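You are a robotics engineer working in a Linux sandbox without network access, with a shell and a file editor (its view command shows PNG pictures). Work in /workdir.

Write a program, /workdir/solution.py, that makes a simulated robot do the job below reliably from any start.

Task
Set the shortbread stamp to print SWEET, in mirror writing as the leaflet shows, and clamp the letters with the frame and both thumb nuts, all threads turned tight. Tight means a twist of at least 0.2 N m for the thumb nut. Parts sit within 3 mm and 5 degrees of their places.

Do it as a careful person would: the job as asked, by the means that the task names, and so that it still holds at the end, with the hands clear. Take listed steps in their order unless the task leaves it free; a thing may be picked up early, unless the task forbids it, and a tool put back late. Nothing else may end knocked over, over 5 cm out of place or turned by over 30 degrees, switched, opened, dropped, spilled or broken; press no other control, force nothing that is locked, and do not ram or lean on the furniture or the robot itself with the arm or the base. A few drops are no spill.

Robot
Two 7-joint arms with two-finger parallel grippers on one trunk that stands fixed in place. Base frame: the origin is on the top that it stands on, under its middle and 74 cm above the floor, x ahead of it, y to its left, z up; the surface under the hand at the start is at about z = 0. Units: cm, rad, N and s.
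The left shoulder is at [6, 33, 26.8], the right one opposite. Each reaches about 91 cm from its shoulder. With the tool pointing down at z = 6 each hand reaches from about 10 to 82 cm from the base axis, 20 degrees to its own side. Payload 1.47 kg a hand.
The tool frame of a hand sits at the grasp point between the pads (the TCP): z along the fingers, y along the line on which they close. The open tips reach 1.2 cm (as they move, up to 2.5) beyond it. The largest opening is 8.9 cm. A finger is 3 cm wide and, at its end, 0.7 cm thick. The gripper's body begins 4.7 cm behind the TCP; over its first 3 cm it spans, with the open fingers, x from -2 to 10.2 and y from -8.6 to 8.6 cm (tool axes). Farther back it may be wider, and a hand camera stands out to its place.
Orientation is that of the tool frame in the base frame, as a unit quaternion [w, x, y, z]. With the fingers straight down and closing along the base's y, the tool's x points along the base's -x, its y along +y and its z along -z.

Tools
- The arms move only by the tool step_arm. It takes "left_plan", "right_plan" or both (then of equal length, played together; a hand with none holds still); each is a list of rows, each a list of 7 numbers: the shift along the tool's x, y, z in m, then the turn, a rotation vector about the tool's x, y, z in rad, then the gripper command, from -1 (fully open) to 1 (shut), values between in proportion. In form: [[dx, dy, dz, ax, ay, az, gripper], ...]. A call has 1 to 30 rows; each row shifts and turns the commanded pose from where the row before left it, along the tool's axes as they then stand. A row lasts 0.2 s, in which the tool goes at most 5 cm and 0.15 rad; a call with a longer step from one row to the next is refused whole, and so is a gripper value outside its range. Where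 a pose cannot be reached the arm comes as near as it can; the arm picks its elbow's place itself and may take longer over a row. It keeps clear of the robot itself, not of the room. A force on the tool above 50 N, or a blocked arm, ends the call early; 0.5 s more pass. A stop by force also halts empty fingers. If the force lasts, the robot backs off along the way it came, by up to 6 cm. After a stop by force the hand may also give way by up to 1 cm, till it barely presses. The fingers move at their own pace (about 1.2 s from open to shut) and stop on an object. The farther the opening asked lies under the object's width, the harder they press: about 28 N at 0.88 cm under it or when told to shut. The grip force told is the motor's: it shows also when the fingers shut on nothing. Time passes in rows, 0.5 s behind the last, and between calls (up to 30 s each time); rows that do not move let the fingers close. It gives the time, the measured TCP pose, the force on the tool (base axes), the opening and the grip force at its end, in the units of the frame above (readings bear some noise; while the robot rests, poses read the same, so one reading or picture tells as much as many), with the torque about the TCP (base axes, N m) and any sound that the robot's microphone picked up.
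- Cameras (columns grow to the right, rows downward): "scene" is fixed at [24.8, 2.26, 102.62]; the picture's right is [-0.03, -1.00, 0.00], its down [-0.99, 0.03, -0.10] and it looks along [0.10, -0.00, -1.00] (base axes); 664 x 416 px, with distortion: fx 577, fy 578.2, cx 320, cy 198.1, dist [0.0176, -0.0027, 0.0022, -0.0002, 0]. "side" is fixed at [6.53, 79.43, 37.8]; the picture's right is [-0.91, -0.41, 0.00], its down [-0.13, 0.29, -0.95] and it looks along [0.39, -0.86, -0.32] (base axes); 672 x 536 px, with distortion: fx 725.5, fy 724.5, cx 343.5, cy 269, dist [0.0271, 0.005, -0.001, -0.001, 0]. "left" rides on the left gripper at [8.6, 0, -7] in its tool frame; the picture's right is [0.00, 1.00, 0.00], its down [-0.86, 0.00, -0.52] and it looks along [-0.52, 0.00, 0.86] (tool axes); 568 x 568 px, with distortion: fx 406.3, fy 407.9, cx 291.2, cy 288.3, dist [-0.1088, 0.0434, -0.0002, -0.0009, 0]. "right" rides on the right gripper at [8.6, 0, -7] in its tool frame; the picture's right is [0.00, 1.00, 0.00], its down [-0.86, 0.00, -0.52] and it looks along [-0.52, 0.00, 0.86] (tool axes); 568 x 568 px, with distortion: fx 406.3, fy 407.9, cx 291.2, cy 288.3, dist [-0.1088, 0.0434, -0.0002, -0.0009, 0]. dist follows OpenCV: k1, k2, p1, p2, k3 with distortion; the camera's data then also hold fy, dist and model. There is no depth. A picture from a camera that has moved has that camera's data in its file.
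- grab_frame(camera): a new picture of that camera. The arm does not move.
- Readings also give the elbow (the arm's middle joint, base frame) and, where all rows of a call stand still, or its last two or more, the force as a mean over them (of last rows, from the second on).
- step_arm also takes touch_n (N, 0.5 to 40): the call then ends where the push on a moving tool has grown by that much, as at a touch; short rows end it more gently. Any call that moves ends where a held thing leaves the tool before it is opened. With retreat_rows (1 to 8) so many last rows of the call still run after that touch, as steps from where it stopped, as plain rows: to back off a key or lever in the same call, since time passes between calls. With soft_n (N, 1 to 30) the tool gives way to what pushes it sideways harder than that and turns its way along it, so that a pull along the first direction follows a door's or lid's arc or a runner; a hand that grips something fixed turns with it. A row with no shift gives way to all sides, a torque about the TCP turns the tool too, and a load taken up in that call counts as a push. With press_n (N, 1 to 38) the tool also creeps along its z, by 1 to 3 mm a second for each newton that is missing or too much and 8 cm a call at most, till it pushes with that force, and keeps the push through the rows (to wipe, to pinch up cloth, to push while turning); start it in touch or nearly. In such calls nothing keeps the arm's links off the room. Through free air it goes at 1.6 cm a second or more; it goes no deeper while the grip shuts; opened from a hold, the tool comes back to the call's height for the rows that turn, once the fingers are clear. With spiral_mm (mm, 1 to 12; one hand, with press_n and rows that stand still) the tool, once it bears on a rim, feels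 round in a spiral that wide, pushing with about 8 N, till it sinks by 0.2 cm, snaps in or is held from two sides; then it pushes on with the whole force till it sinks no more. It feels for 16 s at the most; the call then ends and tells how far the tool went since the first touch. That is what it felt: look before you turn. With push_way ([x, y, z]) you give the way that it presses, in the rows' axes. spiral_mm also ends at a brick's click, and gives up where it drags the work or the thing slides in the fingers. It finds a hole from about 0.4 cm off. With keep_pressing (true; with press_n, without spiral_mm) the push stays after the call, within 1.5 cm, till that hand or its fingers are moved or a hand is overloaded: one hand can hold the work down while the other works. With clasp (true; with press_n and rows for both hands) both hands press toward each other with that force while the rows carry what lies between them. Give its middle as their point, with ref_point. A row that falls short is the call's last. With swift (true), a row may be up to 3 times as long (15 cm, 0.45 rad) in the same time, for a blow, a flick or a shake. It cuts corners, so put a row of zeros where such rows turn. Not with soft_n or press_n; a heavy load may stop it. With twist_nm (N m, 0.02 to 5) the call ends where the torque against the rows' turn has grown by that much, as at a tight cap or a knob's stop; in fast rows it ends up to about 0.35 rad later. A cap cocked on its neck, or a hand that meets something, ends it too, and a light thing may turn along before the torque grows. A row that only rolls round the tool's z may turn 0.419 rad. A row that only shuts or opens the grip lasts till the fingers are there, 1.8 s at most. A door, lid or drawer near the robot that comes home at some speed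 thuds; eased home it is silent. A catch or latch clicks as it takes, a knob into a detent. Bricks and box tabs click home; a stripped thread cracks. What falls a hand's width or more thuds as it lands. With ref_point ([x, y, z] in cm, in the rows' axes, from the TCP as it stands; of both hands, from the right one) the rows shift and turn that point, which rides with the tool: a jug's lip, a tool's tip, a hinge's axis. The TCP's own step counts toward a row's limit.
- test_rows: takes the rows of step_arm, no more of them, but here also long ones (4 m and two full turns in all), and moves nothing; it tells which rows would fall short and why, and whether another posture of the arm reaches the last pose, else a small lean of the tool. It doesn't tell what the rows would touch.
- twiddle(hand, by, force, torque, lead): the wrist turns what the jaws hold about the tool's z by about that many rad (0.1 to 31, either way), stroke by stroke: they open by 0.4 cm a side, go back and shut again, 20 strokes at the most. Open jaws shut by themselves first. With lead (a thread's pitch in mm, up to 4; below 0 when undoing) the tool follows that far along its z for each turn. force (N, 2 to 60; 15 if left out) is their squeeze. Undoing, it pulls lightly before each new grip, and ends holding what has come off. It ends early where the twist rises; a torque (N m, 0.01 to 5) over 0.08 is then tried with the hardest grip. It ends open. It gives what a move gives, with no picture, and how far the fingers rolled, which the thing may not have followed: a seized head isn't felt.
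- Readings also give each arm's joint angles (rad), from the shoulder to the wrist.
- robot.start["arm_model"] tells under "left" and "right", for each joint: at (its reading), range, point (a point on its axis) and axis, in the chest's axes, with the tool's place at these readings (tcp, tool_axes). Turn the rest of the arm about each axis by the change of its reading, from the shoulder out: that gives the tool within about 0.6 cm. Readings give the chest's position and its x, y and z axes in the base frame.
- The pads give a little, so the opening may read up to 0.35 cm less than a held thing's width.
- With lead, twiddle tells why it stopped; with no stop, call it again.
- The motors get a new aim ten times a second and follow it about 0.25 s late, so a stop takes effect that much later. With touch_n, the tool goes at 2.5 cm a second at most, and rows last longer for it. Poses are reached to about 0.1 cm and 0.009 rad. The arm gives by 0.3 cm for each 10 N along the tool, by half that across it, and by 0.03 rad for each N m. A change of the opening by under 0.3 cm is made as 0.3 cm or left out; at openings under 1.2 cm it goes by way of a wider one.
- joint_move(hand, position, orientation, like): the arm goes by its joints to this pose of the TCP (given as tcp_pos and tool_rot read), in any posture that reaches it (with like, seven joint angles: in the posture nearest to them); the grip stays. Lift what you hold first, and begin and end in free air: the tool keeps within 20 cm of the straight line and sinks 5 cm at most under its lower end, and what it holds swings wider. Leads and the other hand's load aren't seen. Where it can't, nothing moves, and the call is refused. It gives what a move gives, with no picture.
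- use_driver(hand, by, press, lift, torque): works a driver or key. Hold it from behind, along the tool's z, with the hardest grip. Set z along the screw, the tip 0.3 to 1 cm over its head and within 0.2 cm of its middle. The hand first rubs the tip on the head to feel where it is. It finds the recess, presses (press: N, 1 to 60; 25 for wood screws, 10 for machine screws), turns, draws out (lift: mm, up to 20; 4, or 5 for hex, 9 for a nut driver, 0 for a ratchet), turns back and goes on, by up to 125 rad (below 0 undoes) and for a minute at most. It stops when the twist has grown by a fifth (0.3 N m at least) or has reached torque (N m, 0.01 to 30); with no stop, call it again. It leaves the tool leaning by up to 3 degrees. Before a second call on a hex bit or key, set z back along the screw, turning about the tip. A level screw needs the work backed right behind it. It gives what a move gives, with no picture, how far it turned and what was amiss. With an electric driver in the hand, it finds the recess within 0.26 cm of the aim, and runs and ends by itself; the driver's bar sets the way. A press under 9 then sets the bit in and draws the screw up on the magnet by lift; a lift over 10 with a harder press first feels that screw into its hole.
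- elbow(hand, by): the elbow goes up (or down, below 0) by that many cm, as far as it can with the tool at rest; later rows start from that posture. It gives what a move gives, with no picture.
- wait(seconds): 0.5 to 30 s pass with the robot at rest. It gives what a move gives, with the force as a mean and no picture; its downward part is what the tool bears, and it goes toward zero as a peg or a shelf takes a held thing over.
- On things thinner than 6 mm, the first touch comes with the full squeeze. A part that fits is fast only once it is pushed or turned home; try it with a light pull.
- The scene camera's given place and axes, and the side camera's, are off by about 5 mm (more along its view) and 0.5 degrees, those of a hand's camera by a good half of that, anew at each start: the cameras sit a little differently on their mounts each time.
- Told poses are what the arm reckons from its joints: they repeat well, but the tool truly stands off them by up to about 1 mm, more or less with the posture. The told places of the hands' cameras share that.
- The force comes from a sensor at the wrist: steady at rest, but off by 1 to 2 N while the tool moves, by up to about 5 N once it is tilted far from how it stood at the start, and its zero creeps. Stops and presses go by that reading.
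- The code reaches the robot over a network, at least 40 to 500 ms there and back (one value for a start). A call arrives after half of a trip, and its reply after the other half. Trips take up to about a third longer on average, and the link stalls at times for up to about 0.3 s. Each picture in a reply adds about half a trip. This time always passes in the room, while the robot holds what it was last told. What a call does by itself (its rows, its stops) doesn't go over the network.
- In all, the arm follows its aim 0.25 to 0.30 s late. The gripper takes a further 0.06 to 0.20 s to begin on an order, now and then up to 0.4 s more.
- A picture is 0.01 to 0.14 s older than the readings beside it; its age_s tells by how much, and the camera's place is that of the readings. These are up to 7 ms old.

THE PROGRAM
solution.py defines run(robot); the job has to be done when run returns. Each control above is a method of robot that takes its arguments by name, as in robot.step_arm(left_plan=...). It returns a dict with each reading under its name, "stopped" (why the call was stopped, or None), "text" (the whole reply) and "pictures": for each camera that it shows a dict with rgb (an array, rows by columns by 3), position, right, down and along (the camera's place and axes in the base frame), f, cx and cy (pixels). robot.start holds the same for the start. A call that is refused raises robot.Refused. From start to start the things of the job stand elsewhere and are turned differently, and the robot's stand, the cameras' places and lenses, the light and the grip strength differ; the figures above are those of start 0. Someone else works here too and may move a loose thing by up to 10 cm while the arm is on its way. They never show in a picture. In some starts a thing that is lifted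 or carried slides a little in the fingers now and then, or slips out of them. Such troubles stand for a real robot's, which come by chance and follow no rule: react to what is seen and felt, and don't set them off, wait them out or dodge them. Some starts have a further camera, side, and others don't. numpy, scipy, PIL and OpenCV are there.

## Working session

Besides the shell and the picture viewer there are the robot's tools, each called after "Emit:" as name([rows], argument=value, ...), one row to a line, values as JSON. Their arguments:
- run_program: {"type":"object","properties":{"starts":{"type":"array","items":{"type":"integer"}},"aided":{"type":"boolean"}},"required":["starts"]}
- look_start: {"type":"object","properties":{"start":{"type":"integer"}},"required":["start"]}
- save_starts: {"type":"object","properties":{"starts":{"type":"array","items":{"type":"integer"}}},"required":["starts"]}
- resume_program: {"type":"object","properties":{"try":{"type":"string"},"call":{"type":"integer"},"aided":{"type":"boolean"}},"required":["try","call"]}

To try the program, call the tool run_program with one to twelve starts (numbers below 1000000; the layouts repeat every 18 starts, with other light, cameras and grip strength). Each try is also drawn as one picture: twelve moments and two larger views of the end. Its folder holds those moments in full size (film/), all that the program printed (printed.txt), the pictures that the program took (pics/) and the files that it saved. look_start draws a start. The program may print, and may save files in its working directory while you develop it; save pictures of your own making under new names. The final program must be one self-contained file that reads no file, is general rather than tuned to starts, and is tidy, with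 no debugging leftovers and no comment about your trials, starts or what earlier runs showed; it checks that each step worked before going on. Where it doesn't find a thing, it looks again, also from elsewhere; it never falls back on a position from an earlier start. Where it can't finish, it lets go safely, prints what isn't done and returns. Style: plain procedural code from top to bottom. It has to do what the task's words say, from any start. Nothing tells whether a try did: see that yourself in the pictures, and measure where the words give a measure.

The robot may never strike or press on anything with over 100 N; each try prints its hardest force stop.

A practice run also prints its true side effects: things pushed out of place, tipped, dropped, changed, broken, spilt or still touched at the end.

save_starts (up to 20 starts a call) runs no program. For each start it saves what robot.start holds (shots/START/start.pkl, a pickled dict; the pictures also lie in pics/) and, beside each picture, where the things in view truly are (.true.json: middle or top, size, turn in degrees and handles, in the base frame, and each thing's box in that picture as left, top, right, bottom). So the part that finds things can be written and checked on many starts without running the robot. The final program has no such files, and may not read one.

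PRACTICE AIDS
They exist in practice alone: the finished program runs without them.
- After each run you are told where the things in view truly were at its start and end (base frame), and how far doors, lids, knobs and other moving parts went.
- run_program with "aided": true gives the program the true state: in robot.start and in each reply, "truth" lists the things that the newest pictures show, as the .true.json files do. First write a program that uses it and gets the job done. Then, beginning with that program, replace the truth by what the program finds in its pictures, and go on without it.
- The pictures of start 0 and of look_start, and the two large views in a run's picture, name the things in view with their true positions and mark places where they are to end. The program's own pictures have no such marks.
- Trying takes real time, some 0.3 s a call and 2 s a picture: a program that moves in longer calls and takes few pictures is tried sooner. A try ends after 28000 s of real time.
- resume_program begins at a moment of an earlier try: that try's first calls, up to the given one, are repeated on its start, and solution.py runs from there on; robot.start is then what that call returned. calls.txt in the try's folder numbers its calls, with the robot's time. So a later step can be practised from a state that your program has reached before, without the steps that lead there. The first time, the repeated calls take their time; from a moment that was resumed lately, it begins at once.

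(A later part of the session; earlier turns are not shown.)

```bash
cd /workdir/dev && cat b1.txt b2.txt | grep ' 0) ' | cut -c1-100; cat chaos.py; cat chaos2.py; cat mkc.sh mkc2.sh tr.sh
```

```text
749 0 4 ([49.5, -11.5, 2.3], -90.0, 0) [ 49.5 -11.6   2.2 -90.    0. ] 6
749 20 24 ([49.5, -11.5, 2.3], -90.0, 0) [ 49.5 -11.5   2.2 -90.    0. ] 6
749 43 57 ([49.5, -11.5, 2.3], -90.0, 0) [ 49.4 -11.5   2.2 -90.    0. ] 7
749 112 116 ([31.0, 6.1, 0.3], -90.0, 0) [ 30.9   6.1   0.2 -89.7   0. ] 7
749 131 135 ([31.1, 3.9, 0.3], -90.0, 0) [ 31.1   3.8   0.2 -90.3   0. ] 8
752 0 4 ([44.5, -1.5, 2.3], -90.0, 0) [ 44.5  -1.5   2.3 -90.    0. ] 7
752 25 29 ([44.5, -1.5, 2.3], -90.0, 0) [ 44.4  -1.5   2.2 -90.    0. ] 6
752 35 39 ([44.5, -1.5, 2.3], -90.0, 0) [ 44.4  -1.5   2.2 -90.    0. ] 6
752 45 49 ([44.5, -1.5, 2.3], -90.0, 0) [ 44.5  -1.5   2.2 -90.    0. ] 6
752 109 113 ([44.5, -1.5, 2.3], -90.0, 0) [ 44.4  -1.5   2.2 -90.    0. ] 6
752 133 137 ([23.2, 17.8, 0.3], -91.0, 0) [ 23.2  17.9   0.4 -91.7   1.2] 5
759 0 4 ([49.6, -8.5, 2.3], -91.0, 0) [ 49.5  -8.4   2.2 -90.6   0. ] 7
759 21 25 ([49.6, -8.5, 2.3], -91.0, 0) [ 49.5  -8.5   2.4 -90.7   0. ] 6
759 35 39 ([49.6, -8.5, 2.3], -91.0, 0) [ 49.5  -8.3   2.4 -90.7   0. ] 6
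759 77 81 ([49.6, -8.5, 2.3], -91.0, 0) [ 49.5  -8.4   2.4 -90.7   0. ] 6
763 0 4 ([49.5, -6.5, 2.3], -90.0, 0) [ 49.4  -6.5   2.3 -90.1   0. ] 7
763 21 25 ([49.5, -6.5, 2.3], -90.0, 0) [ 49.5  -6.6   2.2 -90.2   0. ] 6
764 0 4 ([49.5, -1.5, 2.3], -90.0, 0) [ 49.4  -1.5   2.2 -89.9   0. ] 6
764 21 25 ([49.5, -1.5, 2.3], -90.0, 0) [ 49.5  -1.5   2.3 -90.    0. ] 7
764 32 36 ([49.5, -1.5, 2.3], -90.0, 0) [ 49.4  -1.7   2.2 -90.    0. ] 7
764 90 94 ([28.3, 3.3, 0.3], -91.0, 0) [ 28.4   3.1   0.2 -91.1   0.4] 6
764 104 108 ([28.1, 4.5, 0.3], 90.0, 0) [ 28.    4.6   0.2 -89.8   1.1] 6


# ---- development only: drop carried parts on purpose to exercise the recovery
RNG = np.random.default_rng()
DROPS = []
_swing = swing
def swing(hand, goal, last):
    held = NOW["held"][hand]
    if held:
        k = held["kind"]; group = "tile" if k in STROKES else k
        p, most = {"tile": (0.3, 3), "nut": (0.6, 2), "frame": (0.7, 2), "block": (0.4, 1)}[group]
        if DROPS.count(group) < most and NOW["failures"] < 2 and not (k == "block" and seated()) and RNG.random() < p:
            first = reading(hand, "joint angles"); j = first + (last - first) * RNG.uniform(0.35, 1.0)
            if _swing(hand, arm_chain(hand, j)[0], j):
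                DROPS.append(group)
                tilt = RNG.uniform(-1, 1, 2) * ((0.3, 0.3) if k in COLOUR else (0.3, 0.08))
                tool = shift(z=1) @ NOW["aim"][hand] @ turn(*tilt)
                if feasible(hand, tool): glide(hand, tool)
                NOW["held"][hand] = None
                grip(hand, held["width"] + 1.0); settle()
                raise Setback(f"dev drop {k}")
    return _swing(hand, goal, last)
T_MAX = 3300


# ---- development only: a crooked letter, a pocket between two letters, a frame leaning on the near side
RNG = np.random.default_rng()
DROPS = []
STEPS[:] = [STEPS[i] for i in (0, 1, 3, 4, 2, 5)]
_insert = insert
def insert(hand, seat):
    held = NOW["held"][hand]; b = the_block()["pose"]
    if held["kind"] == "W" and not DROPS:
        DROPS.append(1); a = RNG.uniform(2, 4.3); r = RNG.uniform(0.3, 0.7)
        tool = line_up(hand, seat, 0.8)
        glide(hand, b @ shift(r * np.cos(a), r * np.sin(a), 1.0) @ inverse(b) @ tool, 0.3)
        release(hand, b @ seat); NOW["things"][-1]["seat"] = seat
        raise Setback("dev crooked W")
    if held["kind"] == "frame" and len(DROPS) < 3:
        DROPS.append(1)
        far = -np.sign(b[0, 1]); a = RNG.uniform(0, 0.3) * (RNG.random() < 0.3)
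        pose = b @ shift(RNG.uniform(7, 10) if a else RNG.uniform(-7, 7), far * RNG.uniform(3.0, 3.6), 2.7) @ turn(z=-far * a)
        travel(hand, tool_for(pose, held))
        NOW["held"][hand] = None
        grip(hand, held["width"] + 1.0); settle(); note_progress()
        raise Setback("dev drop frame")
    return _insert(hand, seat)
T_MAX, F_MAX = 2000, 4
cd /workdir; cat src/p*.py dev/dbg.py dev/chaos.py > solution.py; python -m py_compile solution.py
cd /workdir; cat src/p*.py dev/dbg.py dev/chaos2.py > solution.py; python -m py_compile solution.py
# tr.sh run from to
awk -v a=${2:-0} -v b=${3:-99999} '$1>=a && $1<=b' /workdir/runs/$1/trace.txt | sed 's/  */ /g; s/\[ /[/g; s/ \]/]/g; s/-0\. /0 /g; s/ 0\. / 0 /g' | cut -c1-${W:-170}
```

```bash
cd /workdir && sh dev/mkc.sh
```

```text
(no output)
```

Emit:
run_program(starts=[812,813,814,815,816,817,818,819,820,821,822,823], aided=true)

```text
start 812: the program ran to its end; ended at 1775 s after 787 calls; force stops 0; side effects: none; picture: runs/028_start812/film.png
truly, at the start (base frame, cm): stamp block middle [42.3, 10.0, 2.8], turned -90.0 degrees; red letter tile middle [31.2, 11.3, 1.4], turned 121.0 degrees; blue letter tile middle [35.8, 29.3, 1.4], turned -16.0 degrees; yellow letter tile middle [44.4, 35.5, 2.2], turned 6.0 degrees; yellow letter tile middle [51.0, 37.8, 2.2], turned -110.0 degrees; green letter tile middle [46.0, 48.3, 1.4], turned -89.0 degrees; letter frame middle [49.5, -11.5, 2.3], turned -90.0 degrees; thumb nut middle [41.8, -4.5, 1.4], turned -115.0 degrees; thumb nut middle [38.4, -24.2, 1.0], turned 22.0 degrees; purple letter tile middle [49.3, 33.5, 2.2], turned 0.0 degrees; orange letter tile middle [40.8, 39.0, 2.2], turned -90.0 degrees; teal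 work board middle [45.3, 10.0, 1.0], turned -90.0 degrees; stamp leaflet middle [62.9, 10.0, 13.3], turned -90.0 degrees
truly, at the end (base frame, cm): stamp block middle [44.6, 10.2, 2.8], turned -79.0 degrees; red letter tile middle [45.3, 6.3, 3.8], turned 101.0 degrees; blue letter tile middle [45.0, 8.2, 3.8], turned -79.0 degrees; yellow letter tile middle [44.6, 10.2, 3.8], turned -79.0 degrees; yellow letter tile middle [44.3, 12.1, 3.8], turned -79.0 degrees; green letter tile middle [43.9, 14.0, 3.8], turned -80.0 degrees; letter frame middle [44.6, 10.3, 3.4], turned -80.0 degrees; thumb nut middle [46.1, 2.5, 4.2], turned -103.0 degrees; thumb nut middle [43.2, 17.8, 4.2], turned 124.0 degrees; orange letter tile middle [40.8, 39.0, 2.2], turned -90.0 degrees; purple letter tile middle [49.3, 33.5, 2.2], turned 0.0 degrees
Looking again: the S tile is not where it was.
Looking again: dev drop frame.
Looking again: dev drop frame.
Looking again: the fingers cannot get at the frame.
Looking again: the frame slipped out of the fingers.
Looking again: the nut slipped out of the fingers.
Looking again: dev drop nut.
The stamp is set to print SWEET; the frame is on and both nuts are tight.

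start 813: the program ran to its end; ended at 1858 s after 897 calls; force stops 0; side effects: none; picture: runs/028_start813/film.png
truly, at the start (base frame, cm): stamp block middle [36.7, 7.4, 2.7], turned -41.0 degrees; red letter tile middle [41.8, 18.3, 2.2], turned 11.0 degrees; blue letter tile middle [39.0, 48.0, 1.4], turned -118.0 degrees; yellow letter tile middle [48.9, 56.3, 1.4], turned 13.0 degrees; yellow letter tile middle [32.0, 39.4, 1.4], turned -72.0 degrees; green letter tile middle [32.9, 33.7, 1.4], turned -40.0 degrees; letter frame middle [49.6, -8.5, 2.3], turned -91.0 degrees; thumb nut middle [49.0, 12.7, 1.4], turned -135.0 degrees; thumb nut middle [36.1, -15.6, 1.0], turned -172.0 degrees; orange letter tile middle [41.5, 42.1, 2.2], turned -91.0 degrees; purple letter tile middle [49.9, 36.5, 2.2], turned -1.0 degrees; stamp leaflet middle [63.2, 12.8, 13.3], turned -91.0 degrees; teal work board middle [45.6, 13.1, 1.0], turned -91.0 degrees
truly, at the end (base frame, cm): stamp block middle [33.6, 7.3, 2.0], turned 90.0 degrees; red letter tile middle [33.6, 3.4, 3.0], turned 90.0 degrees; blue letter tile middle [33.6, 5.4, 3.0], turned -90.0 degrees; yellow letter tile middle [33.5, 9.3, 3.0], turned -90.0 degrees; yellow letter tile middle [33.5, 7.3, 3.0], turned -90.0 degrees; green letter tile middle [33.6, 11.3, 3.0], turned -89.0 degrees; letter frame middle [33.5, 7.4, 2.7], turned 91.0 degrees; thumb nut middle [33.5, 15.1, 3.5], turned -134.0 degrees; thumb nut middle [33.6, -0.5, 3.5], turned -109.0 degrees; orange letter tile middle [41.5, 42.1, 2.2], turned -91.0 degrees; purple letter tile middle [49.9, 36.5, 2.2], turned -1.0 degrees
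Looking again: dev drop T.
Looking again: dev drop T.
Looking again: dev drop frame.
Looking again: dev drop frame.
Looking again: the nut slipped out of the fingers.
Looking again: the nut slipped out of the fingers.
Looking again: the nut slipped out of the fingers.
The stamp is set to print SWEET; the frame is on and both nuts are tight.

start 814: the program ran to its end; ended at 2315 s after 1054 calls; force stops 0; side effects: none; picture: runs/028_start814/film.png
truly, at the start (base frame, cm): stamp block middle [42.5, 19.5, 2.8], turned -90.0 degrees; red letter tile middle [32.0, 35.9, 1.4], turned -100.0 degrees; blue letter tile middle [45.0, 48.0, 2.2], turned -54.0 degrees; yellow letter tile middle [33.7, 31.5, 1.4], turned -81.0 degrees; yellow letter tile middle [35.7, 24.6, 1.4], turned 99.0 degrees; green letter tile middle [48.2, 34.0, 2.2], turned -23.0 degrees; letter frame middle [49.6, -2.1, 2.3], turned -90.0 degrees; thumb nut middle [40.4, -11.8, 1.4], turned 159.0 degrees; thumb nut middle [48.6, 10.8, 1.4], turned -142.0 degrees; orange letter tile middle [41.1, 48.5, 2.2], turned -90.0 degrees; purple letter tile middle [49.6, 42.9, 2.2], turned 0.0 degrees; stamp leaflet middle [63.1, 19.4, 13.3], turned -90.0 degrees; teal work board middle [45.5, 19.5, 1.0], turned -90.0 degrees
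truly, at the end (base frame, cm): stamp block middle [29.3, 11.5, 2.0], turned 90.0 degrees; red letter tile middle [29.4, 15.4, 3.0], turned 90.0 degrees; blue letter tile middle [29.3, 13.4, 3.0], turned 90.0 degrees; yellow letter tile middle [29.3, 9.6, 3.0], turned 90.0 degrees; yellow letter tile middle [29.3, 11.5, 3.0], turned 89.0 degrees; green letter tile middle [29.3, 7.6, 3.0], turned 89.0 degrees; letter frame middle [29.3, 11.6, 2.7], turned -90.0 degrees; thumb nut middle [29.3, 3.7, 3.4], turned -147.0 degrees; thumb nut middle [29.4, 19.3, 3.4], turned -145.0 degrees; orange letter tile middle [41.1, 48.5, 2.2], turned -90.0 degrees; purple letter tile middle [49.6, 42.9, 2.2], turned 0.0 degrees
Looking again: the W tile is not where it was.
Looking again: dev drop W.
Looking again: dev drop E.
Looking again: dev drop E.
Looking again: the frame slipped out of the fingers.
Looking again: dev drop frame.
Looking again: the fingers cannot get at the frame.
Looking again: dev drop nut.
Looking again: the fingers cannot get at the nut.
Looking again: the nut slipped out of the fingers.
Looking again: the nut slipped out of the fingers.
The stamp is set to print SWEET; the frame is on and both nuts are tight.

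start 815: the program ran to its end; ended at 1887 s after 833 calls; force stops 0; side effects: none; picture: runs/028_start815/film.png
truly, at the start (base frame, cm): stamp block middle [42.0, 16.9, 2.8], turned 28.0 degrees; red letter tile middle [45.0, 37.1, 2.2], turned 171.0 degrees; blue letter tile middle [47.8, 52.2, 2.2], turned -52.0 degrees; yellow letter tile middle [47.8, 27.6, 2.2], turned 6.0 degrees; yellow letter tile middle [38.2, 44.3, 2.2], turned 165.0 degrees; green letter tile middle [32.5, 31.9, 1.4], turned 48.0 degrees; letter frame middle [49.5, -1.5, 2.3], turned -90.0 degrees; thumb nut middle [42.6, -4.6, 1.4], turned 16.0 degrees; thumb nut middle [37.4, -14.6, 0.6], turned 116.0 degrees; orange letter tile middle [40.8, 49.0, 2.2], turned -90.0 degrees; purple letter tile middle [49.3, 43.5, 2.2], turned 0.0 degrees; stamp leaflet middle [62.9, 20.0, 13.3], turned -90.0 degrees; teal work board middle [45.3, 20.0, 1.0], turned -90.0 degrees
truly, at the end (base frame, cm): stamp block middle [41.5, 16.0, 2.8], turned 91.0 degrees; red letter tile middle [41.6, 12.1, 3.8], turned -89.0 degrees; blue letter tile middle [41.6, 14.1, 3.8], turned -89.0 degrees; yellow letter tile middle [41.5, 16.0, 3.8], turned -89.0 degrees; yellow letter tile middle [41.4, 18.0, 3.8], turned -89.0 degrees; green letter tile middle [41.4, 19.9, 3.8], turned -89.0 degrees; letter frame middle [41.5, 16.1, 3.4], turned -89.0 degrees; thumb nut middle [41.7, 8.2, 4.2], turned 153.0 degrees; thumb nut middle [41.3, 23.8, 4.2], turned 176.0 degrees; orange letter tile middle [40.8, 49.0, 2.2], turned -90.0 degrees; purple letter tile middle [49.3, 43.5, 2.2], turned 0.0 degrees
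Looking again: dev drop block.
Looking again: dev drop S.
Looking again: dev drop E.
Looking again: the E tile is not where it was.
Looking again: dev drop E.
Looking again: dev drop nut.
The stamp is set to print SWEET; the frame is on and both nuts are tight.

start 816: the program ran to its end; ended at 1579 s after 716 calls; force stops 0; side effects: none; picture: runs/028_start816/film.png
truly, at the start (base frame, cm): stamp block middle [42.8, 10.2, 2.8], turned -89.0 degrees; red letter tile middle [35.9, 22.9, 1.4], turned 175.0 degrees; blue letter tile middle [31.1, 16.3, 1.4], turned 109.0 degrees; yellow letter tile middle [35.9, 33.8, 1.4], turned -56.0 degrees; yellow letter tile middle [48.6, 52.5, 1.4], turned 129.0 degrees; green letter tile middle [30.3, 23.9, 1.4], turned 40.0 degrees; letter frame middle [50.3, -11.2, 2.3], turned -89.0 degrees; thumb nut middle [49.6, 10.3, 1.4], turned 94.0 degrees; thumb nut middle [38.2, -15.2, 1.4], turned -131.0 degrees; orange letter tile middle [40.9, 39.2, 2.2], turned -89.0 degrees; purple letter tile middle [49.5, 33.8, 2.2], turned 1.0 degrees; stamp leaflet middle [63.4, 10.5, 13.3], turned -89.0 degrees; teal work board middle [45.8, 10.2, 1.0], turned -89.0 degrees
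truly, at the end (base frame, cm): stamp block middle [42.8, 10.1, 2.8], turned -89.0 degrees; red letter tile middle [42.9, 6.3, 3.8], turned -89.0 degrees; blue letter tile middle [42.9, 8.2, 3.8], turned -89.0 degrees; yellow letter tile middle [42.9, 10.1, 3.8], turned -89.0 degrees; yellow letter tile middle [42.8, 12.1, 3.8], turned -90.0 degrees; green letter tile middle [42.8, 14.0, 3.8], turned -89.0 degrees; letter frame middle [23.2, 51.6, 0.3], turned -111.0 degrees; thumb nut middle [49.7, 10.4, 1.4], turned 95.0 degrees; thumb nut middle [38.2, -15.3, 1.4], turned -131.0 degrees; teal work board middle [45.8, 10.2, 1.0], turned -89.0 degrees; stamp leaflet middle [63.4, 10.5, 13.3], turned -89.0 degrees; purple letter tile middle [49.5, 33.8, 2.2], turned 1.0 degrees; orange letter tile middle [46.4, 36.0, 2.2], turned -101.0 degrees
Looking again: dev drop W.
Looking again: the W tile slipped out of the fingers.
Looking again: dev drop E.
Looking again: dev drop E.
Looking again: dev drop frame.
Looking again: dev drop frame.
Looking again: the frame slipped out of the fingers.
Looking again: the fingers cannot get at the frame.
Looking again: the frame slipped out of the fingers.
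Looking again: the frame slipped out of the fingers.
Looking again: the fingers cannot get at the frame.
dev: enough

start 817: the program ran to its end; ended at 1664 s after 725 calls; force stops 0; side effects: none; picture: runs/028_start817/film.png
truly, at the start (base frame, cm): stamp block middle [36.0, 15.3, 2.7], turned 27.0 degrees; red letter tile middle [30.5, 39.9, 1.4], turned 174.0 degrees; blue letter tile middle [52.7, 43.2, 2.2], turned -105.0 degrees; yellow letter tile middle [35.9, 50.7, 1.4], turned 2.0 degrees; yellow letter tile middle [47.8, 49.7, 1.4], turned 170.0 degrees; green letter tile middle [30.0, 29.3, 1.4], turned -166.0 degrees; letter frame middle [49.5, -6.5, 2.3], turned -90.0 degrees; thumb nut middle [44.4, -7.0, 1.4], turned -80.0 degrees; thumb nut middle [49.5, 11.8, 1.4], turned 137.0 degrees; orange letter tile middle [40.8, 44.0, 2.2], turned -90.0 degrees; teal work board middle [45.3, 15.0, 1.0], turned -90.0 degrees; stamp leaflet middle [62.9, 15.0, 13.3], turned -90.0 degrees; purple letter tile middle [49.3, 38.5, 2.2], turned 0.0 degrees
truly, at the end (base frame, cm): stamp block middle [40.2, 10.8, 2.8], turned -91.0 degrees; red letter tile middle [40.1, 6.9, 3.8], turned -91.0 degrees; blue letter tile middle [40.2, 8.9, 3.8], turned -91.0 degrees; yellow letter tile middle [40.2, 12.8, 3.8], turned -91.0 degrees; yellow letter tile middle [40.2, 10.8, 3.8], turned -91.0 degrees; green letter tile middle [40.3, 14.7, 3.8], turned -91.0 degrees; letter frame middle [40.2, 10.9, 3.4], turned -91.0 degrees; thumb nut middle [40.1, 3.0, 4.2], turned 168.0 degrees; thumb nut middle [40.3, 18.6, 4.2], turned 72.0 degrees; orange letter tile middle [40.8, 44.0, 2.2], turned -90.0 degrees; purple letter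 tile middle [49.3, 38.5, 2.2], turned 0.0 degrees
Looking again: the S tile is not where it was.
Looking again: dev drop frame.
Looking again: dev drop frame.
Looking again: dev drop nut.
Looking again: dev drop nut.
The stamp is set to print SWEET; the frame is on and both nuts are tight.

start 818: the program ran to its end; ended at 1825 s after 761 calls; force stops 0; side effects: none; picture: runs/028_start818/film.png
truly, at the start (base frame, cm): stamp block middle [36.2, 11.2, 2.7], turned 5.0 degrees; red letter tile middle [34.2, 24.9, 1.4], turned -124.0 degrees; blue letter tile middle [34.2, 47.2, 1.4], turned -113.0 degrees; yellow letter tile middle [49.9, 49.2, 2.2], turned 5.0 degrees; yellow letter tile middle [41.1, 21.8, 2.2], turned -160.0 degrees; green letter tile middle [32.3, 30.6, 1.4], turned -160.0 degrees; letter frame middle [49.5, -1.5, 2.3], turned -90.0 degrees; thumb nut middle [45.8, 19.7, 1.4], turned -40.0 degrees; thumb nut middle [43.2, -11.7, 1.4], turned -166.0 degrees; purple letter tile middle [49.3, 43.5, 2.2], turned 0.0 degrees; orange letter tile middle [40.8, 49.0, 2.2], turned -90.0 degrees; stamp leaflet middle [62.9, 20.0, 13.3], turned -90.0 degrees; teal work board middle [45.3, 20.0, 1.0], turned -90.0 degrees
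truly, at the end (base frame, cm): stamp block middle [32.8, 7.9, 2.0], turned 92.0 degrees; red letter tile middle [32.9, 4.0, 3.0], turned -88.0 degrees; blue letter tile middle [32.9, 5.9, 3.0], turned -88.0 degrees; yellow letter tile middle [32.7, 9.8, 3.0], turned -88.0 degrees; yellow letter tile middle [32.8, 7.8, 3.0], turned -88.0 degrees; green letter tile middle [32.7, 11.7, 3.0], turned -88.0 degrees; letter frame middle [32.8, 7.8, 2.7], turned 92.0 degrees; thumb nut middle [32.6, 15.7, 3.5], turned -61.0 degrees; thumb nut middle [33.0, 0.1, 3.5], turned -63.0 degrees; orange letter tile middle [40.8, 49.0, 2.2], turned -90.0 degrees; purple letter tile middle [49.3, 43.5, 2.2], turned 0.0 degrees
Looking again: dev drop block.
Looking again: the W tile is not where it was.
Looking again: dev drop frame.
Looking again: dev drop frame.
Looking again: dev drop nut.
Looking again: dev drop nut.
The stamp is set to print SWEET; the frame is on and both nuts are tight.

start 819: the program ran to its end; ended at 1985 s after 989 calls; force stops 0; side effects: none; picture: runs/028_start819/film.png
truly, at the start (base frame, cm): stamp block middle [37.3, 15.0, 2.8], turned -90.0 degrees; red letter tile middle [33.6, 27.7, 2.2], turned 20.0 degrees; blue letter tile middle [35.9, 47.5, 2.2], turned -16.0 degrees; yellow letter tile middle [41.5, 45.7, 2.2], turned 77.0 degrees; yellow letter tile middle [30.1, 17.6, 0.8], turned 2.0 degrees; green letter tile middle [44.3, 16.3, 2.2], turned 85.0 degrees; letter frame middle [44.5, -6.5, 2.3], turned -90.0 degrees; thumb nut middle [39.9, -19.8, 0.6], turned 17.0 degrees; thumb nut middle [33.7, -18.6, 1.1], turned -11.0 degrees; stamp leaflet middle [57.9, 15.0, 13.3], turned -90.0 degrees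; orange letter tile middle [35.8, 44.0, 2.2], turned -90.0 degrees; purple letter tile middle [44.3, 38.5, 2.2], turned 0.0 degrees; teal work board middle [40.3, 15.0, 1.0], turned -90.0 degrees
truly, at the end (base frame, cm): stamp block middle [37.2, 15.1, 2.8], turned -91.0 degrees; red letter tile middle [37.2, 11.2, 3.8], turned -91.0 degrees; blue letter tile middle [37.2, 13.1, 3.8], turned -91.0 degrees; yellow letter tile middle [37.3, 17.0, 3.8], turned -91.0 degrees; yellow letter tile middle [37.3, 15.1, 3.8], turned -91.0 degrees; green letter tile middle [37.3, 19.0, 3.8], turned -91.0 degrees; letter frame middle [37.2, 15.2, 3.4], turned -90.0 degrees; thumb nut middle [37.3, 22.9, 4.2], turned 132.0 degrees; thumb nut middle [37.1, 7.3, 4.3], turned 96.0 degrees; orange letter tile middle [35.8, 44.0, 2.2], turned -90.0 degrees; purple letter tile middle [44.3, 38.5, 2.2], turned 0.0 degrees
Looking again: dev drop S.
Looking again: the S tile slipped out of the fingers.
Looking again: dev drop E.
Looking again: dev drop E.
Looking again: dev drop nut.
Looking again: dev drop nut.
The stamp is set to print SWEET; the frame is on and both nuts are tight.

start 820: the program ran to its end; ended at 2558 s after 1076 calls; force stops 0; side effects: none; picture: runs/028_start820/film.png
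truly, at the start (base frame, cm): stamp block middle [39.9, 14.7, 2.8], turned -9.0 degrees; red letter tile middle [48.6, 26.9, 2.2], turned -150.0 degrees; blue letter tile middle [45.2, 46.3, 2.2], turned 14.0 degrees; yellow letter tile middle [30.4, 28.7, 1.4], turned 57.0 degrees; yellow letter tile middle [34.1, 21.1, 0.8], turned 176.0 degrees; green letter tile middle [38.6, 54.7, 1.4], turned 2.0 degrees; letter frame middle [49.5, -1.5, 2.3], turned -90.0 degrees; thumb nut middle [42.4, -4.6, 1.4], turned 116.0 degrees; thumb nut middle [37.3, 4.7, 1.4], turned -110.0 degrees; purple letter tile middle [49.3, 43.5, 2.2], turned 0.0 degrees; orange letter tile middle [40.8, 49.0, 2.2], turned -90.0 degrees; stamp leaflet middle [62.9, 20.0, 13.3], turned -90.0 degrees; teal work board middle [45.3, 20.0, 1.0], turned -90.0 degrees
truly, at the end (base frame, cm): stamp block middle [42.0, 18.1, 2.8], turned -94.0 degrees; red letter tile middle [41.7, 14.2, 3.8], turned 86.0 degrees; blue letter tile middle [41.8, 16.2, 3.8], turned -93.0 degrees; yellow letter tile middle [42.1, 20.0, 3.8], turned -93.0 degrees; yellow letter tile middle [42.0, 18.1, 3.8], turned -93.0 degrees; green letter tile middle [42.2, 22.0, 3.8], turned -94.0 degrees; letter frame middle [42.0, 18.2, 3.4], turned -93.0 degrees; thumb nut middle [42.5, 25.9, 4.2], turned -82.0 degrees; thumb nut middle [41.5, 10.3, 4.2], turned 109.0 degrees; orange letter tile middle [40.8, 49.0, 2.2], turned -90.0 degrees; purple letter tile middle [49.3, 43.5, 2.2], turned 0.0 degrees
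Looking again: dev drop S.
Looking again: the W tile is not where it was.
Looking again: dev drop E.
Looking again: dev drop E.
Looking again: the frame slipped out of the fingers.
Looking again: dev drop frame.
Looking again: the frame slipped out of the fingers.
Looking again: the frame hid the block.
Looking again: the frame slipped out of the fingers.
Looking again: dev drop nut.
Looking again: dev drop nut.
The stamp is set to print SWEET; the frame is on and both nuts are tight.

start 821: the program ran to its end; ended at 2243 s after 1081 calls; force stops 0; side effects: none; picture: runs/028_start821/film.png
truly, at the start (base frame, cm): stamp block middle [38.3, 8.4, 2.8], turned -1.0 degrees; red letter tile middle [45.3, 23.1, 2.2], turned 58.0 degrees; blue letter tile middle [31.3, 42.1, 1.4], turned 129.0 degrees; yellow letter tile middle [57.9, 38.1, 0.8], turned 61.0 degrees; yellow letter tile middle [34.8, 22.7, 0.8], turned 142.0 degrees; green letter tile middle [30.6, 23.1, 1.4], turned -89.0 degrees; letter frame middle [49.5, -11.5, 2.3], turned -90.0 degrees; thumb nut middle [41.1, -16.4, 1.4], turned 7.0 degrees; thumb nut middle [38.4, -25.0, 0.6], turned 158.0 degrees; stamp leaflet middle [62.9, 10.0, 13.3], turned -90.0 degrees; teal work board middle [45.3, 10.0, 1.0], turned -90.0 degrees; orange letter tile middle [40.8, 39.0, 2.2], turned -90.0 degrees; purple letter tile middle [49.3, 33.5, 2.2], turned 0.0 degrees
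truly, at the end (base frame, cm): stamp block middle [39.8, 6.0, 2.8], turned -91.0 degrees; red letter tile middle [39.7, 2.0, 3.8], turned 89.0 degrees; blue letter tile middle [39.8, 4.0, 3.8], turned -91.0 degrees; yellow letter tile middle [39.8, 7.9, 3.8], turned -90.0 degrees; yellow letter tile middle [39.8, 5.9, 3.8], turned -91.0 degrees; green letter tile middle [39.9, 9.8, 3.8], turned -91.0 degrees; letter frame middle [39.7, 6.0, 3.4], turned -91.0 degrees; thumb nut middle [39.7, -1.8, 4.2], turned 51.0 degrees; thumb nut middle [39.9, 13.8, 4.2], turned -79.0 degrees; orange letter tile middle [40.8, 39.0, 2.2], turned -90.0 degrees; purple letter tile middle [49.3, 33.5, 2.2], turned 0.0 degrees
Looking again: dev drop S.
Looking again: dev drop S.
Looking again: dev drop W.
Looking again: dev drop frame.
Looking again: dev drop frame.
Looking again: dev drop nut.
Looking again: dev drop nut.
Looking again: the fingers cannot get at the nut.
Looking again: the fingers cannot get at the nut.
The stamp is set to print SWEET; the frame is on and both nuts are tight.

start 822: the program ran to its end; ended at 1338 s after 666 calls; force stops 0; side effects: none; picture: runs/028_start822/film.png
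truly, at the start (base frame, cm): stamp block middle [36.5, 7.9, 2.7], turned -18.0 degrees; red letter tile middle [31.2, 16.9, 1.4], turned 10.0 degrees; blue letter tile middle [42.0, 34.1, 2.2], turned 51.0 degrees; yellow letter tile middle [50.7, 52.1, 1.4], turned 172.0 degrees; yellow letter tile middle [33.1, 24.2, 1.4], turned -54.0 degrees; green letter tile middle [45.4, 28.0, 2.2], turned -136.0 degrees; letter frame middle [49.7, -8.3, 2.3], turned -90.0 degrees; thumb nut middle [43.0, -15.7, 1.4], turned 171.0 degrees; thumb nut middle [41.0, -10.4, 1.4], turned 129.0 degrees; purple letter tile middle [49.9, 36.7, 2.2], turned 0.0 degrees; orange letter tile middle [41.4, 42.2, 2.2], turned -90.0 degrees; teal work board middle [45.7, 13.2, 1.0], turned -90.0 degrees; stamp leaflet middle [63.3, 13.1, 13.3], turned -90.0 degrees
truly, at the end (base frame, cm): stamp block middle [40.5, 9.0, 2.8], turned 90.0 degrees; red letter tile middle [40.5, 5.1, 3.8], turned 90.0 degrees; blue letter tile middle [40.5, 7.0, 3.8], turned -90.0 degrees; yellow letter tile middle [40.5, 10.9, 3.8], turned -90.0 degrees; yellow letter tile middle [40.5, 9.0, 3.8], turned -90.0 degrees; green letter tile middle [40.5, 12.9, 3.8], turned -90.0 degrees; letter frame middle [40.4, 8.9, 3.4], turned -90.0 degrees; thumb nut middle [40.5, 16.8, 4.2], turned 64.0 degrees; thumb nut middle [40.5, 1.2, 4.2], turned 129.0 degrees; orange letter tile middle [41.4, 42.2, 2.2], turned -90.0 degrees; purple letter tile middle [49.9, 36.7, 2.2], turned 0.0 degrees
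Looking again: dev drop frame.
Looking again: dev drop nut.
Looking again: dev drop nut.
The stamp is set to print SWEET; the frame is on and both nuts are tight.

start 823: the program ran to its end; ended at 2073 s after 982 calls; force stops 0; side effects: none; picture: runs/028_start823/film.png
truly, at the start (base frame, cm): stamp block middle [40.0, 11.2, 2.8], turned -172.0 degrees; red letter tile middle [36.2, 34.0, 1.4], turned 13.0 degrees; blue letter tile middle [36.1, 48.5, 1.4], turned 155.0 degrees; yellow letter tile middle [35.8, 26.8, 0.8], turned 10.0 degrees; yellow letter tile middle [30.5, 19.1, 1.4], turned -111.0 degrees; green letter tile middle [49.5, 54.2, 1.4], turned 58.0 degrees; letter frame middle [49.8, -7.2, 2.3], turned -90.0 degrees; thumb nut middle [44.7, -8.4, 1.4], turned -109.0 degrees; thumb nut middle [40.9, -0.1, 1.4], turned 100.0 degrees; stamp leaflet middle [63.2, 14.3, 13.3], turned -90.0 degrees; orange letter tile middle [41.1, 43.3, 2.2], turned -90.0 degrees; purple letter tile middle [49.6, 37.8, 2.2], turned 0.0 degrees; teal work board middle [45.6, 14.3, 1.0], turned -90.0 degrees
truly, at the end (base frame, cm): stamp block middle [44.3, 16.1, 2.8], turned 90.0 degrees; red letter tile middle [44.4, 12.2, 3.8], turned 91.0 degrees; blue letter tile middle [44.4, 14.2, 3.8], turned -90.0 degrees; yellow letter tile middle [44.3, 18.1, 3.8], turned -90.0 degrees; yellow letter tile middle [44.3, 16.1, 3.8], turned -90.0 degrees; green letter tile middle [44.3, 20.0, 3.8], turned -89.0 degrees; letter frame middle [44.3, 16.0, 3.4], turned 91.0 degrees; thumb nut middle [44.3, 23.9, 4.2], turned -146.0 degrees; thumb nut middle [44.4, 8.3, 4.2], turned 136.0 degrees; orange letter tile middle [41.1,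 43.3, 2.2], turned -90.0 degrees; purple letter tile middle [49.6, 37.8, 2.2], turned 0.0 degrees
Looking again: the block slipped out of the fingers.
Looking again: dev drop E.
Looking again: the E tile is not where it was.
Looking again: dev drop T.
Looking again: dev drop frame.
Looking again: the frame hid the block.
Looking again: dev drop nut.
Looking again: the nut slipped out of the fingers.
Looking again: dev drop nut.
The stamp is set to print SWEET; the frame is on and both nuts are tight.
```

```bash
cd /workdir && cat src/p*.py > solution.py && cd dev && W=260 sh tr.sh 028_start816 | grep -E "survey|SETBACK" | cut -c1-260; echo; W=200 sh tr.sh 028_start816 1080
```

```text
45.7 survey #4 frame [50.2 -11.2 2.5 -89.4 0.] 0.00; block [42.8 10.2 3.2 -89.4 0.] 0.00; T [30.1 23.8 1.4 39.8 0.] 0.06; E [35.9 34. 2.2 -58.6 0.] 0.10; E [48.6 52.5 1.4 127.4 0.] 0.08; S [35.8 22.8 1.4 -6.4 0.] 0.08; L [49.4 33.8 2.2 0 0.] 0.04; A [40.8 39.1
161.7 SETBACK insert/line_up dev drop W
205.5 survey #20 block [42.7 10.2 3.2 -89.3 0.] 0.00; frame [50.2 -11. 2.4 -89.1 0.] 0.00; E [35.8 33.8 1.4 -57.5 0.] 0.11; E [48.6 52.5 1.4 130.8 0.] 0.05; A [40.8 39.1 2.2 -87.3 0.] 0.08; W [30.1 17.4 1. 101.2 100.3] 0.02; nut [49.5 10.3 1.4 2.9 0.] 0.03; T 
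260.6 SETBACK relay/put_down the W tile slipped out of the fingers
301.7 survey #30 block [42.7 10.3 3.2 -89.3 0.] 0.00; frame [50.3 -10.9 2.4 -89.2 0.] 0.00; T [30.1 23.9 1.4 40.1 0.] 0.06; E [35.9 33.8 1.4 -57.8 0.] 0.10; E [48.6 52.6 1.4 126. 0.] 0.07; L [49.4 33.8 2.2 -0.5 0.] 0.04; A [40.8 39.2 2.2 -90.2 0.] 0.12; W [29.
574.1 SETBACK insert/line_up dev drop E
607.9 survey #60 block [42.8 10.1 3.2 -89.3 0.] 0.00; frame [50.2 -10.9 2.4 -89.1 0.] 0.00; E [50.4 21.9 1.8 -93.9 100.3] 0.02; T [30.1 23.8 1.4 40.7 0.] 0.07; L [49.5 33.7 2.2 1.5 0.] 0.05; A [40.8 39.1 2.2 -90. 0.] 0.13; nut [49.6 10.2 1.4 -17. 0.] 0.02; nut
682.1 SETBACK relay/put_down dev drop E
721.9 survey #72 block [42.8 10.1 3.2 -89.2 0.] 0.00; frame [50.2 -10.9 2.6 -89.2 0.] 0.00; L [49.4 33.8 2.2 0.3 0.] 0.05; A [40.8 39.2 2.2 -88.6 0.] 0.11; nut [49.5 10.3 1.4 1. 0.] 0.02; T [30.1 23.9 1.4 40. 0.] 0.12; E [26.1 9. 0.8 114.3 90.] 0.05; nut [38.2
971.9 SETBACK insert/line_up dev drop frame
1014.1 survey #100 block [42.8 10.1 3.2 -89.3 0.] 0.00; frame [45.6 0.3 2.7 -103.5 49.1] 0.00; A [40.8 39.2 2.2 -87.9 0.] 0.10; nut [49.6 10.4 1.4 4.5 0.] 0.03; L [49.5 33.9 2.2 1.8 0.] 0.08; nut [38.1 -15.2 1.4 -6.5 0.] 0.04
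1072.6 SETBACK lay_block/relay/put_down dev drop frame
1104.3 survey #108 block [42.8 10.1 3.2 -89.3 0.] 0.00; frame [31. 2.4 0.5 -94.7 0.] 0.00; L [49.5 33.8 2.2 0.4 0.] 0.05; A [40.8 39.2 2.2 -91.4 0.] 0.13; nut [49.6 10.4 1.4 5.2 0.] 0.02; nut [38.1 -15.1 1.4 4. 0.] 0.03
1177.2 SETBACK insert/line_up the frame slipped out of the fingers
1220.0 survey #121 block [42.8 10.1 3.2 -89.3 0.] 0.00; frame [37.5 9.4 1.3 -91.1 18.3] 0.00; L [49.5 33.8 2.2 1. 0.] 0.05; A [40.8 39.2 2.2 -91. 0.] 0.13; nut [49.6 10.4 1.4 2.3 0.] 0.02; nut [38.3 -15. 1.4 0.1 0.] 0.02
1282.4 SETBACK relay the fingers cannot get at the frame
1294.1 > ['survey'] step_arm heard: thud
1331.6 survey #130 block [42.8 10.1 3.2 -89.3 0.] 0.00; frame [28.7 49.8 0.9 -132.8 3.6] 0.00; L [49.4 33.8 2.2 -0.8 0.] 0.06; A [40.8 39.1 2.2 -87.6 0.] 0.09; nut [49.6 10.4 1.4 -4.6 0.] 0.04; nut [38.1 -15.2 1.4 -3.2 0.] 0.03
1391.2 SETBACK insert/line_up the frame slipped out of the fingers
1435.4 survey #140 block [42.8 10.1 3.2 -89.3 0.] 0.00; frame [38.7 36.9 2.1 -116.2 50.3] 0.00; L [49.4 33.8 2.2 -0.5 0.] 0.05; A [40.8 39.1 2.2 67.3 0.] 0.48; nut [49.6 10.4 1.4 10.7 0.] 0.03; nut [38.1 -15.2 1.4 -6. 0.] 0.03
1489.0 SETBACK relay/take the frame slipped out of the fingers
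1495.3 > ['survey'] step_arm heard: thud
1531.7 survey #150 block [42.8 10.1 3.2 -89.3 0.] 0.00; frame [37.8 9.3 1.5 -89.3 95.2] 0.00; L [49.5 33.8 2.2 2. 0.] 0.05; nut [49.4 10.5 2.1 -0.2 0.] 0.02; A [46.4 36. 2.2 -101.3 0.] 0.14; nut [38.2 -15. 1.4 -6.4 0.] 0.03
1578.5 SETBACK relay the fingers cannot get at the frame

1104.3 survey #108 block [42.8 10.1 3.2 -89.3 0.] 0.00; frame [31. 2.4 0.5 -94.7 0.] 0.00; L [49.5 33.8 2.2 0.4 0.] 0.05; A [40.8 39.2 2.2 -91.4 0.] 0.13; nut [49.6 10.4 1.4 5.2 0.] 0.02; nut [38.1 -1
1130.1 inspect_plate #110 block [42.81 10.11 3.2 -89.31 0.]
1130.1 letter S True [-0.02 -0.04 0.19 0.05 -1.36 -0.25]
1130.1 letter W True [0.05 0.01 0.24 -0.46 -1.57 0.12]
1130.1 letter E True [-0.05 0.03 0.3 -1.52 2.08 0.51]
1130.1 letter E False [-0.04 0.02 0.44 -1.76 1.53 1.59]
1130.1 letter T True [-0.02 0 0.19 -1.32 1.01 0.71]
1130.1 check_letters #110 5 4
1137.3 track #112 True 1 [0 0.02 0 0 0 -0.]
1137.3 find #112 E [42.8 12.1 3.9 -89.2 1.4] 0.14 False [0.04 0.09 0.15]
1147.2 inspect_plate #114 frame [31.15 2.31 0.5 -95.11 0.]
1147.2 find #114 frame [31.1 2.3 0.5 -95.1 0.] 0.00 None 
1163.7 track #115 True 1 [-0.01 0.03 -0.04 0 0. -0.06]
1163.7 sight #115 [-0.01 0.03 -0.04 0 0. -0.06]
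1171.3 take left frame gap 4.41 26.5 [0. 0 2.01] q7 2.396
1174.8 check_hold #116 [0.05 -0.03 -0.08 0.47 -0.31 0.17]
1174.8 track #116 True 1 [0 0.01 0 0 0 -0.1]
1174.8 > ['line_up'] step_arm stopped in row 6 (left hand): the held thing left the tool
1177.2 SETBACK insert/line_up the frame slipped out of the fingers
1220.0 survey #121 block [42.8 10.1 3.2 -89.3 0.] 0.00; frame [37.5 9.4 1.3 -91.1 18.3] 0.00; L [49.5 33.8 2.2 1. 0.] 0.05; A [40.8 39.2 2.2 -91. 0.] 0.13; nut [49.6 10.4 1.4 2.3 0.] 0.02; nut [38.3 -
1245.4 inspect_plate #123 block [42.81 10.14 3.2 -89.31 0.]
1245.4 letter S True [-0.01 0.03 0.14 -0.75 -1.45 -0.43]
1245.4 letter W True [-0.04 0.02 0.11 -0.83 0.9 -0.08]
1245.4 letter E True [-0.06 0.02 0.21 -1.65 2.8 1.1]
1245.4 letter T True [-0.03 -0.06 0.1 -1.1 0.59 0.84]
1245.4 letter E True [-0.03 0.02 0.06 -2.27 1.96 0.36]
1245.4 check_letters #123 5 5
1252.8 inspect_plate #125 frame [37.49 9.35 1.23 -91.12 18.48]
1252.8 find #125 frame [37.5 9.3 1.2 -91.1 18.5] 0.00 None 
1271.8 > ['draw_clear'] step_arm stopped in row 24 (left hand): touch
1277.2 > ['draw_clear'] step_arm pressed
1282.4 draw_clear True frame [37.49 9.35 1.23 -91.12 18.48] [array([32.99, 9.4 , 2.48]), array([26. , -52.04, 28.])]
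1282.4 SETBACK relay the fingers cannot get at the frame
1294.1 > ['survey'] step_arm heard: thud
1331.6 survey #130 block [42.8 10.1 3.2 -89.3 0.] 0.00; frame [28.7 49.8 0.9 -132.8 3.6] 0.00; L [49.4 33.8 2.2 -0.8 0.] 0.06; A [40.8 39.1 2.2 -87.6 0.] 0.09; nut [49.6 10.4 1.4 -4.6 0.] 0.04; nut [3
1354.8 inspect_plate #132 block [42.82 10.13 3.2 -89.28 0.]
1354.8 letter S True [-0.01 0.02 0.13 -0.65 -1.28 -0.6]
1354.8 letter W True [-0.04 0.02 0.11 -1.01 1.14 0.38]
1354.8 letter E True [-0.06 0.02 0.21 -1.9 3.45 2.65]
1354.8 letter T True [-0.03 -0.07 0.06 -1.21 0.5 0.53]
1354.8 letter E True [-0.04 0.01 0.29 -2.3 0.81 1.2]
1354.8 check_letters #132 5 5
1366.8 inspect_plate #134 frame [28.67 49.79 0.5 -132.48 0.]
1366.8 find #134 frame [28.7 49.8 0.5 -132.5 0.] 0.00 None 
1380.6 track #135 True 1 [-0.04 0.03 -0.03 0 0. -0.02]
1380.6 sight #135 [-0.04 0.03 -0.03 0 0. -0.02]
1388.0 take left frame gap 4.41 27.0 [0. 0 2.01] q7 0.208
1389.3 > ['line_up'] joint_move stopped (left hand): the held thing left the tool
1391.2 SETBACK insert/line_up the frame slipped out of the fingers
1435.4 survey #140 block [42.8 10.1 3.2 -89.3 0.] 0.00; frame [38.7 36.9 2.1 -116.2 50.3] 0.00; L [49.4 33.8 2.2 -0.5 0.] 0.05; A [40.8 39.1 2.2 67.3 0.] 0.48; nut [49.6 10.4 1.4 10.7 0.] 0.03; nut [3
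1457.7 inspect_plate #142 block [42.82 10.12 3.2 -89.3 0.]
1457.7 letter S True [-0.03 0.02 0.13 -0.67 -1.07 -1.22]
1457.7 letter W True [-0.05 0.02 0.15 -0.89 0.95 0.6]
1457.7 letter E True [-0.06 0.03 0.26 -1.97 2.93 3.15]
1457.7 letter T True [-0.03 -0.06 0.08 -0.96 0.82 0.27]
1457.7 letter E True [-0.04 0.02 0.37 -2.21 1.26 1.06]
1457.7 check_letters #142 5 5
1464.0 inspect_plate #144 frame [38.91 36.73 2.91 -116.34 49.14]
1464.0 find #144 frame [38.9 36.7 2.9 -116.3 49.1] 0.00 None 
1481.3 track #145 True 1 [-0.01 -0.02 -0.04 0 0 -0.03]
1481.3 sight #145 [-0.01 -0.02 -0.04 0 0 -0.03]
1489.0 SETBACK relay/take the frame slipped out of the fingers
1495.3 > ['survey'] step_arm heard: thud
1531.7 survey #150 block [42.8 10.1 3.2 -89.3 0.] 0.00; frame [37.8 9.3 1.5 -89.3 95.2] 0.00; L [49.5 33.8 2.2 2. 0.] 0.05; nut [49.4 10.5 2.1 -0.2 0.] 0.02; A [46.4 36. 2.2 -101.3 0.] 0.14; nut [38.2
1570.9 inspect_plate #152 block [42.82 10.14 3.2 -89.31 0.]
1570.9 letter S True [-0.01 0.02 0.12 -0.79 -1.43 0.1]
1570.9 letter W True [-0.03 0.02 0.09 -0.83 0.53 -0.35]
1570.9 letter E True [-0.04 0.02 0.18 -1.73 2.2 0.51]
1570.9 letter T True [-0.02 -0.07 0.1 -0.94 0.31 0.48]
1570.9 letter E True [-0.02 0.01 0.05 -2.34 1.93 0.67]
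1570.9 check_letters #152 5 5
1578.5 inspect_plate #154 frame [37.76 8.91 0.59 -89.43 90.46]
1578.5 find #154 frame [37.8 8.9 0.6 -89.4 90.5] 0.00 None 
1578.5 draw_clear False frame [37.76 8.91 0.59 -89.43 90.46] [array([43.24, 13.92, 18.74]), array([25.99, -52.01, 28.])]
1578.5 SETBACK relay the fingers cannot get at the frame
1578.5 real 1902 cpu 328
```

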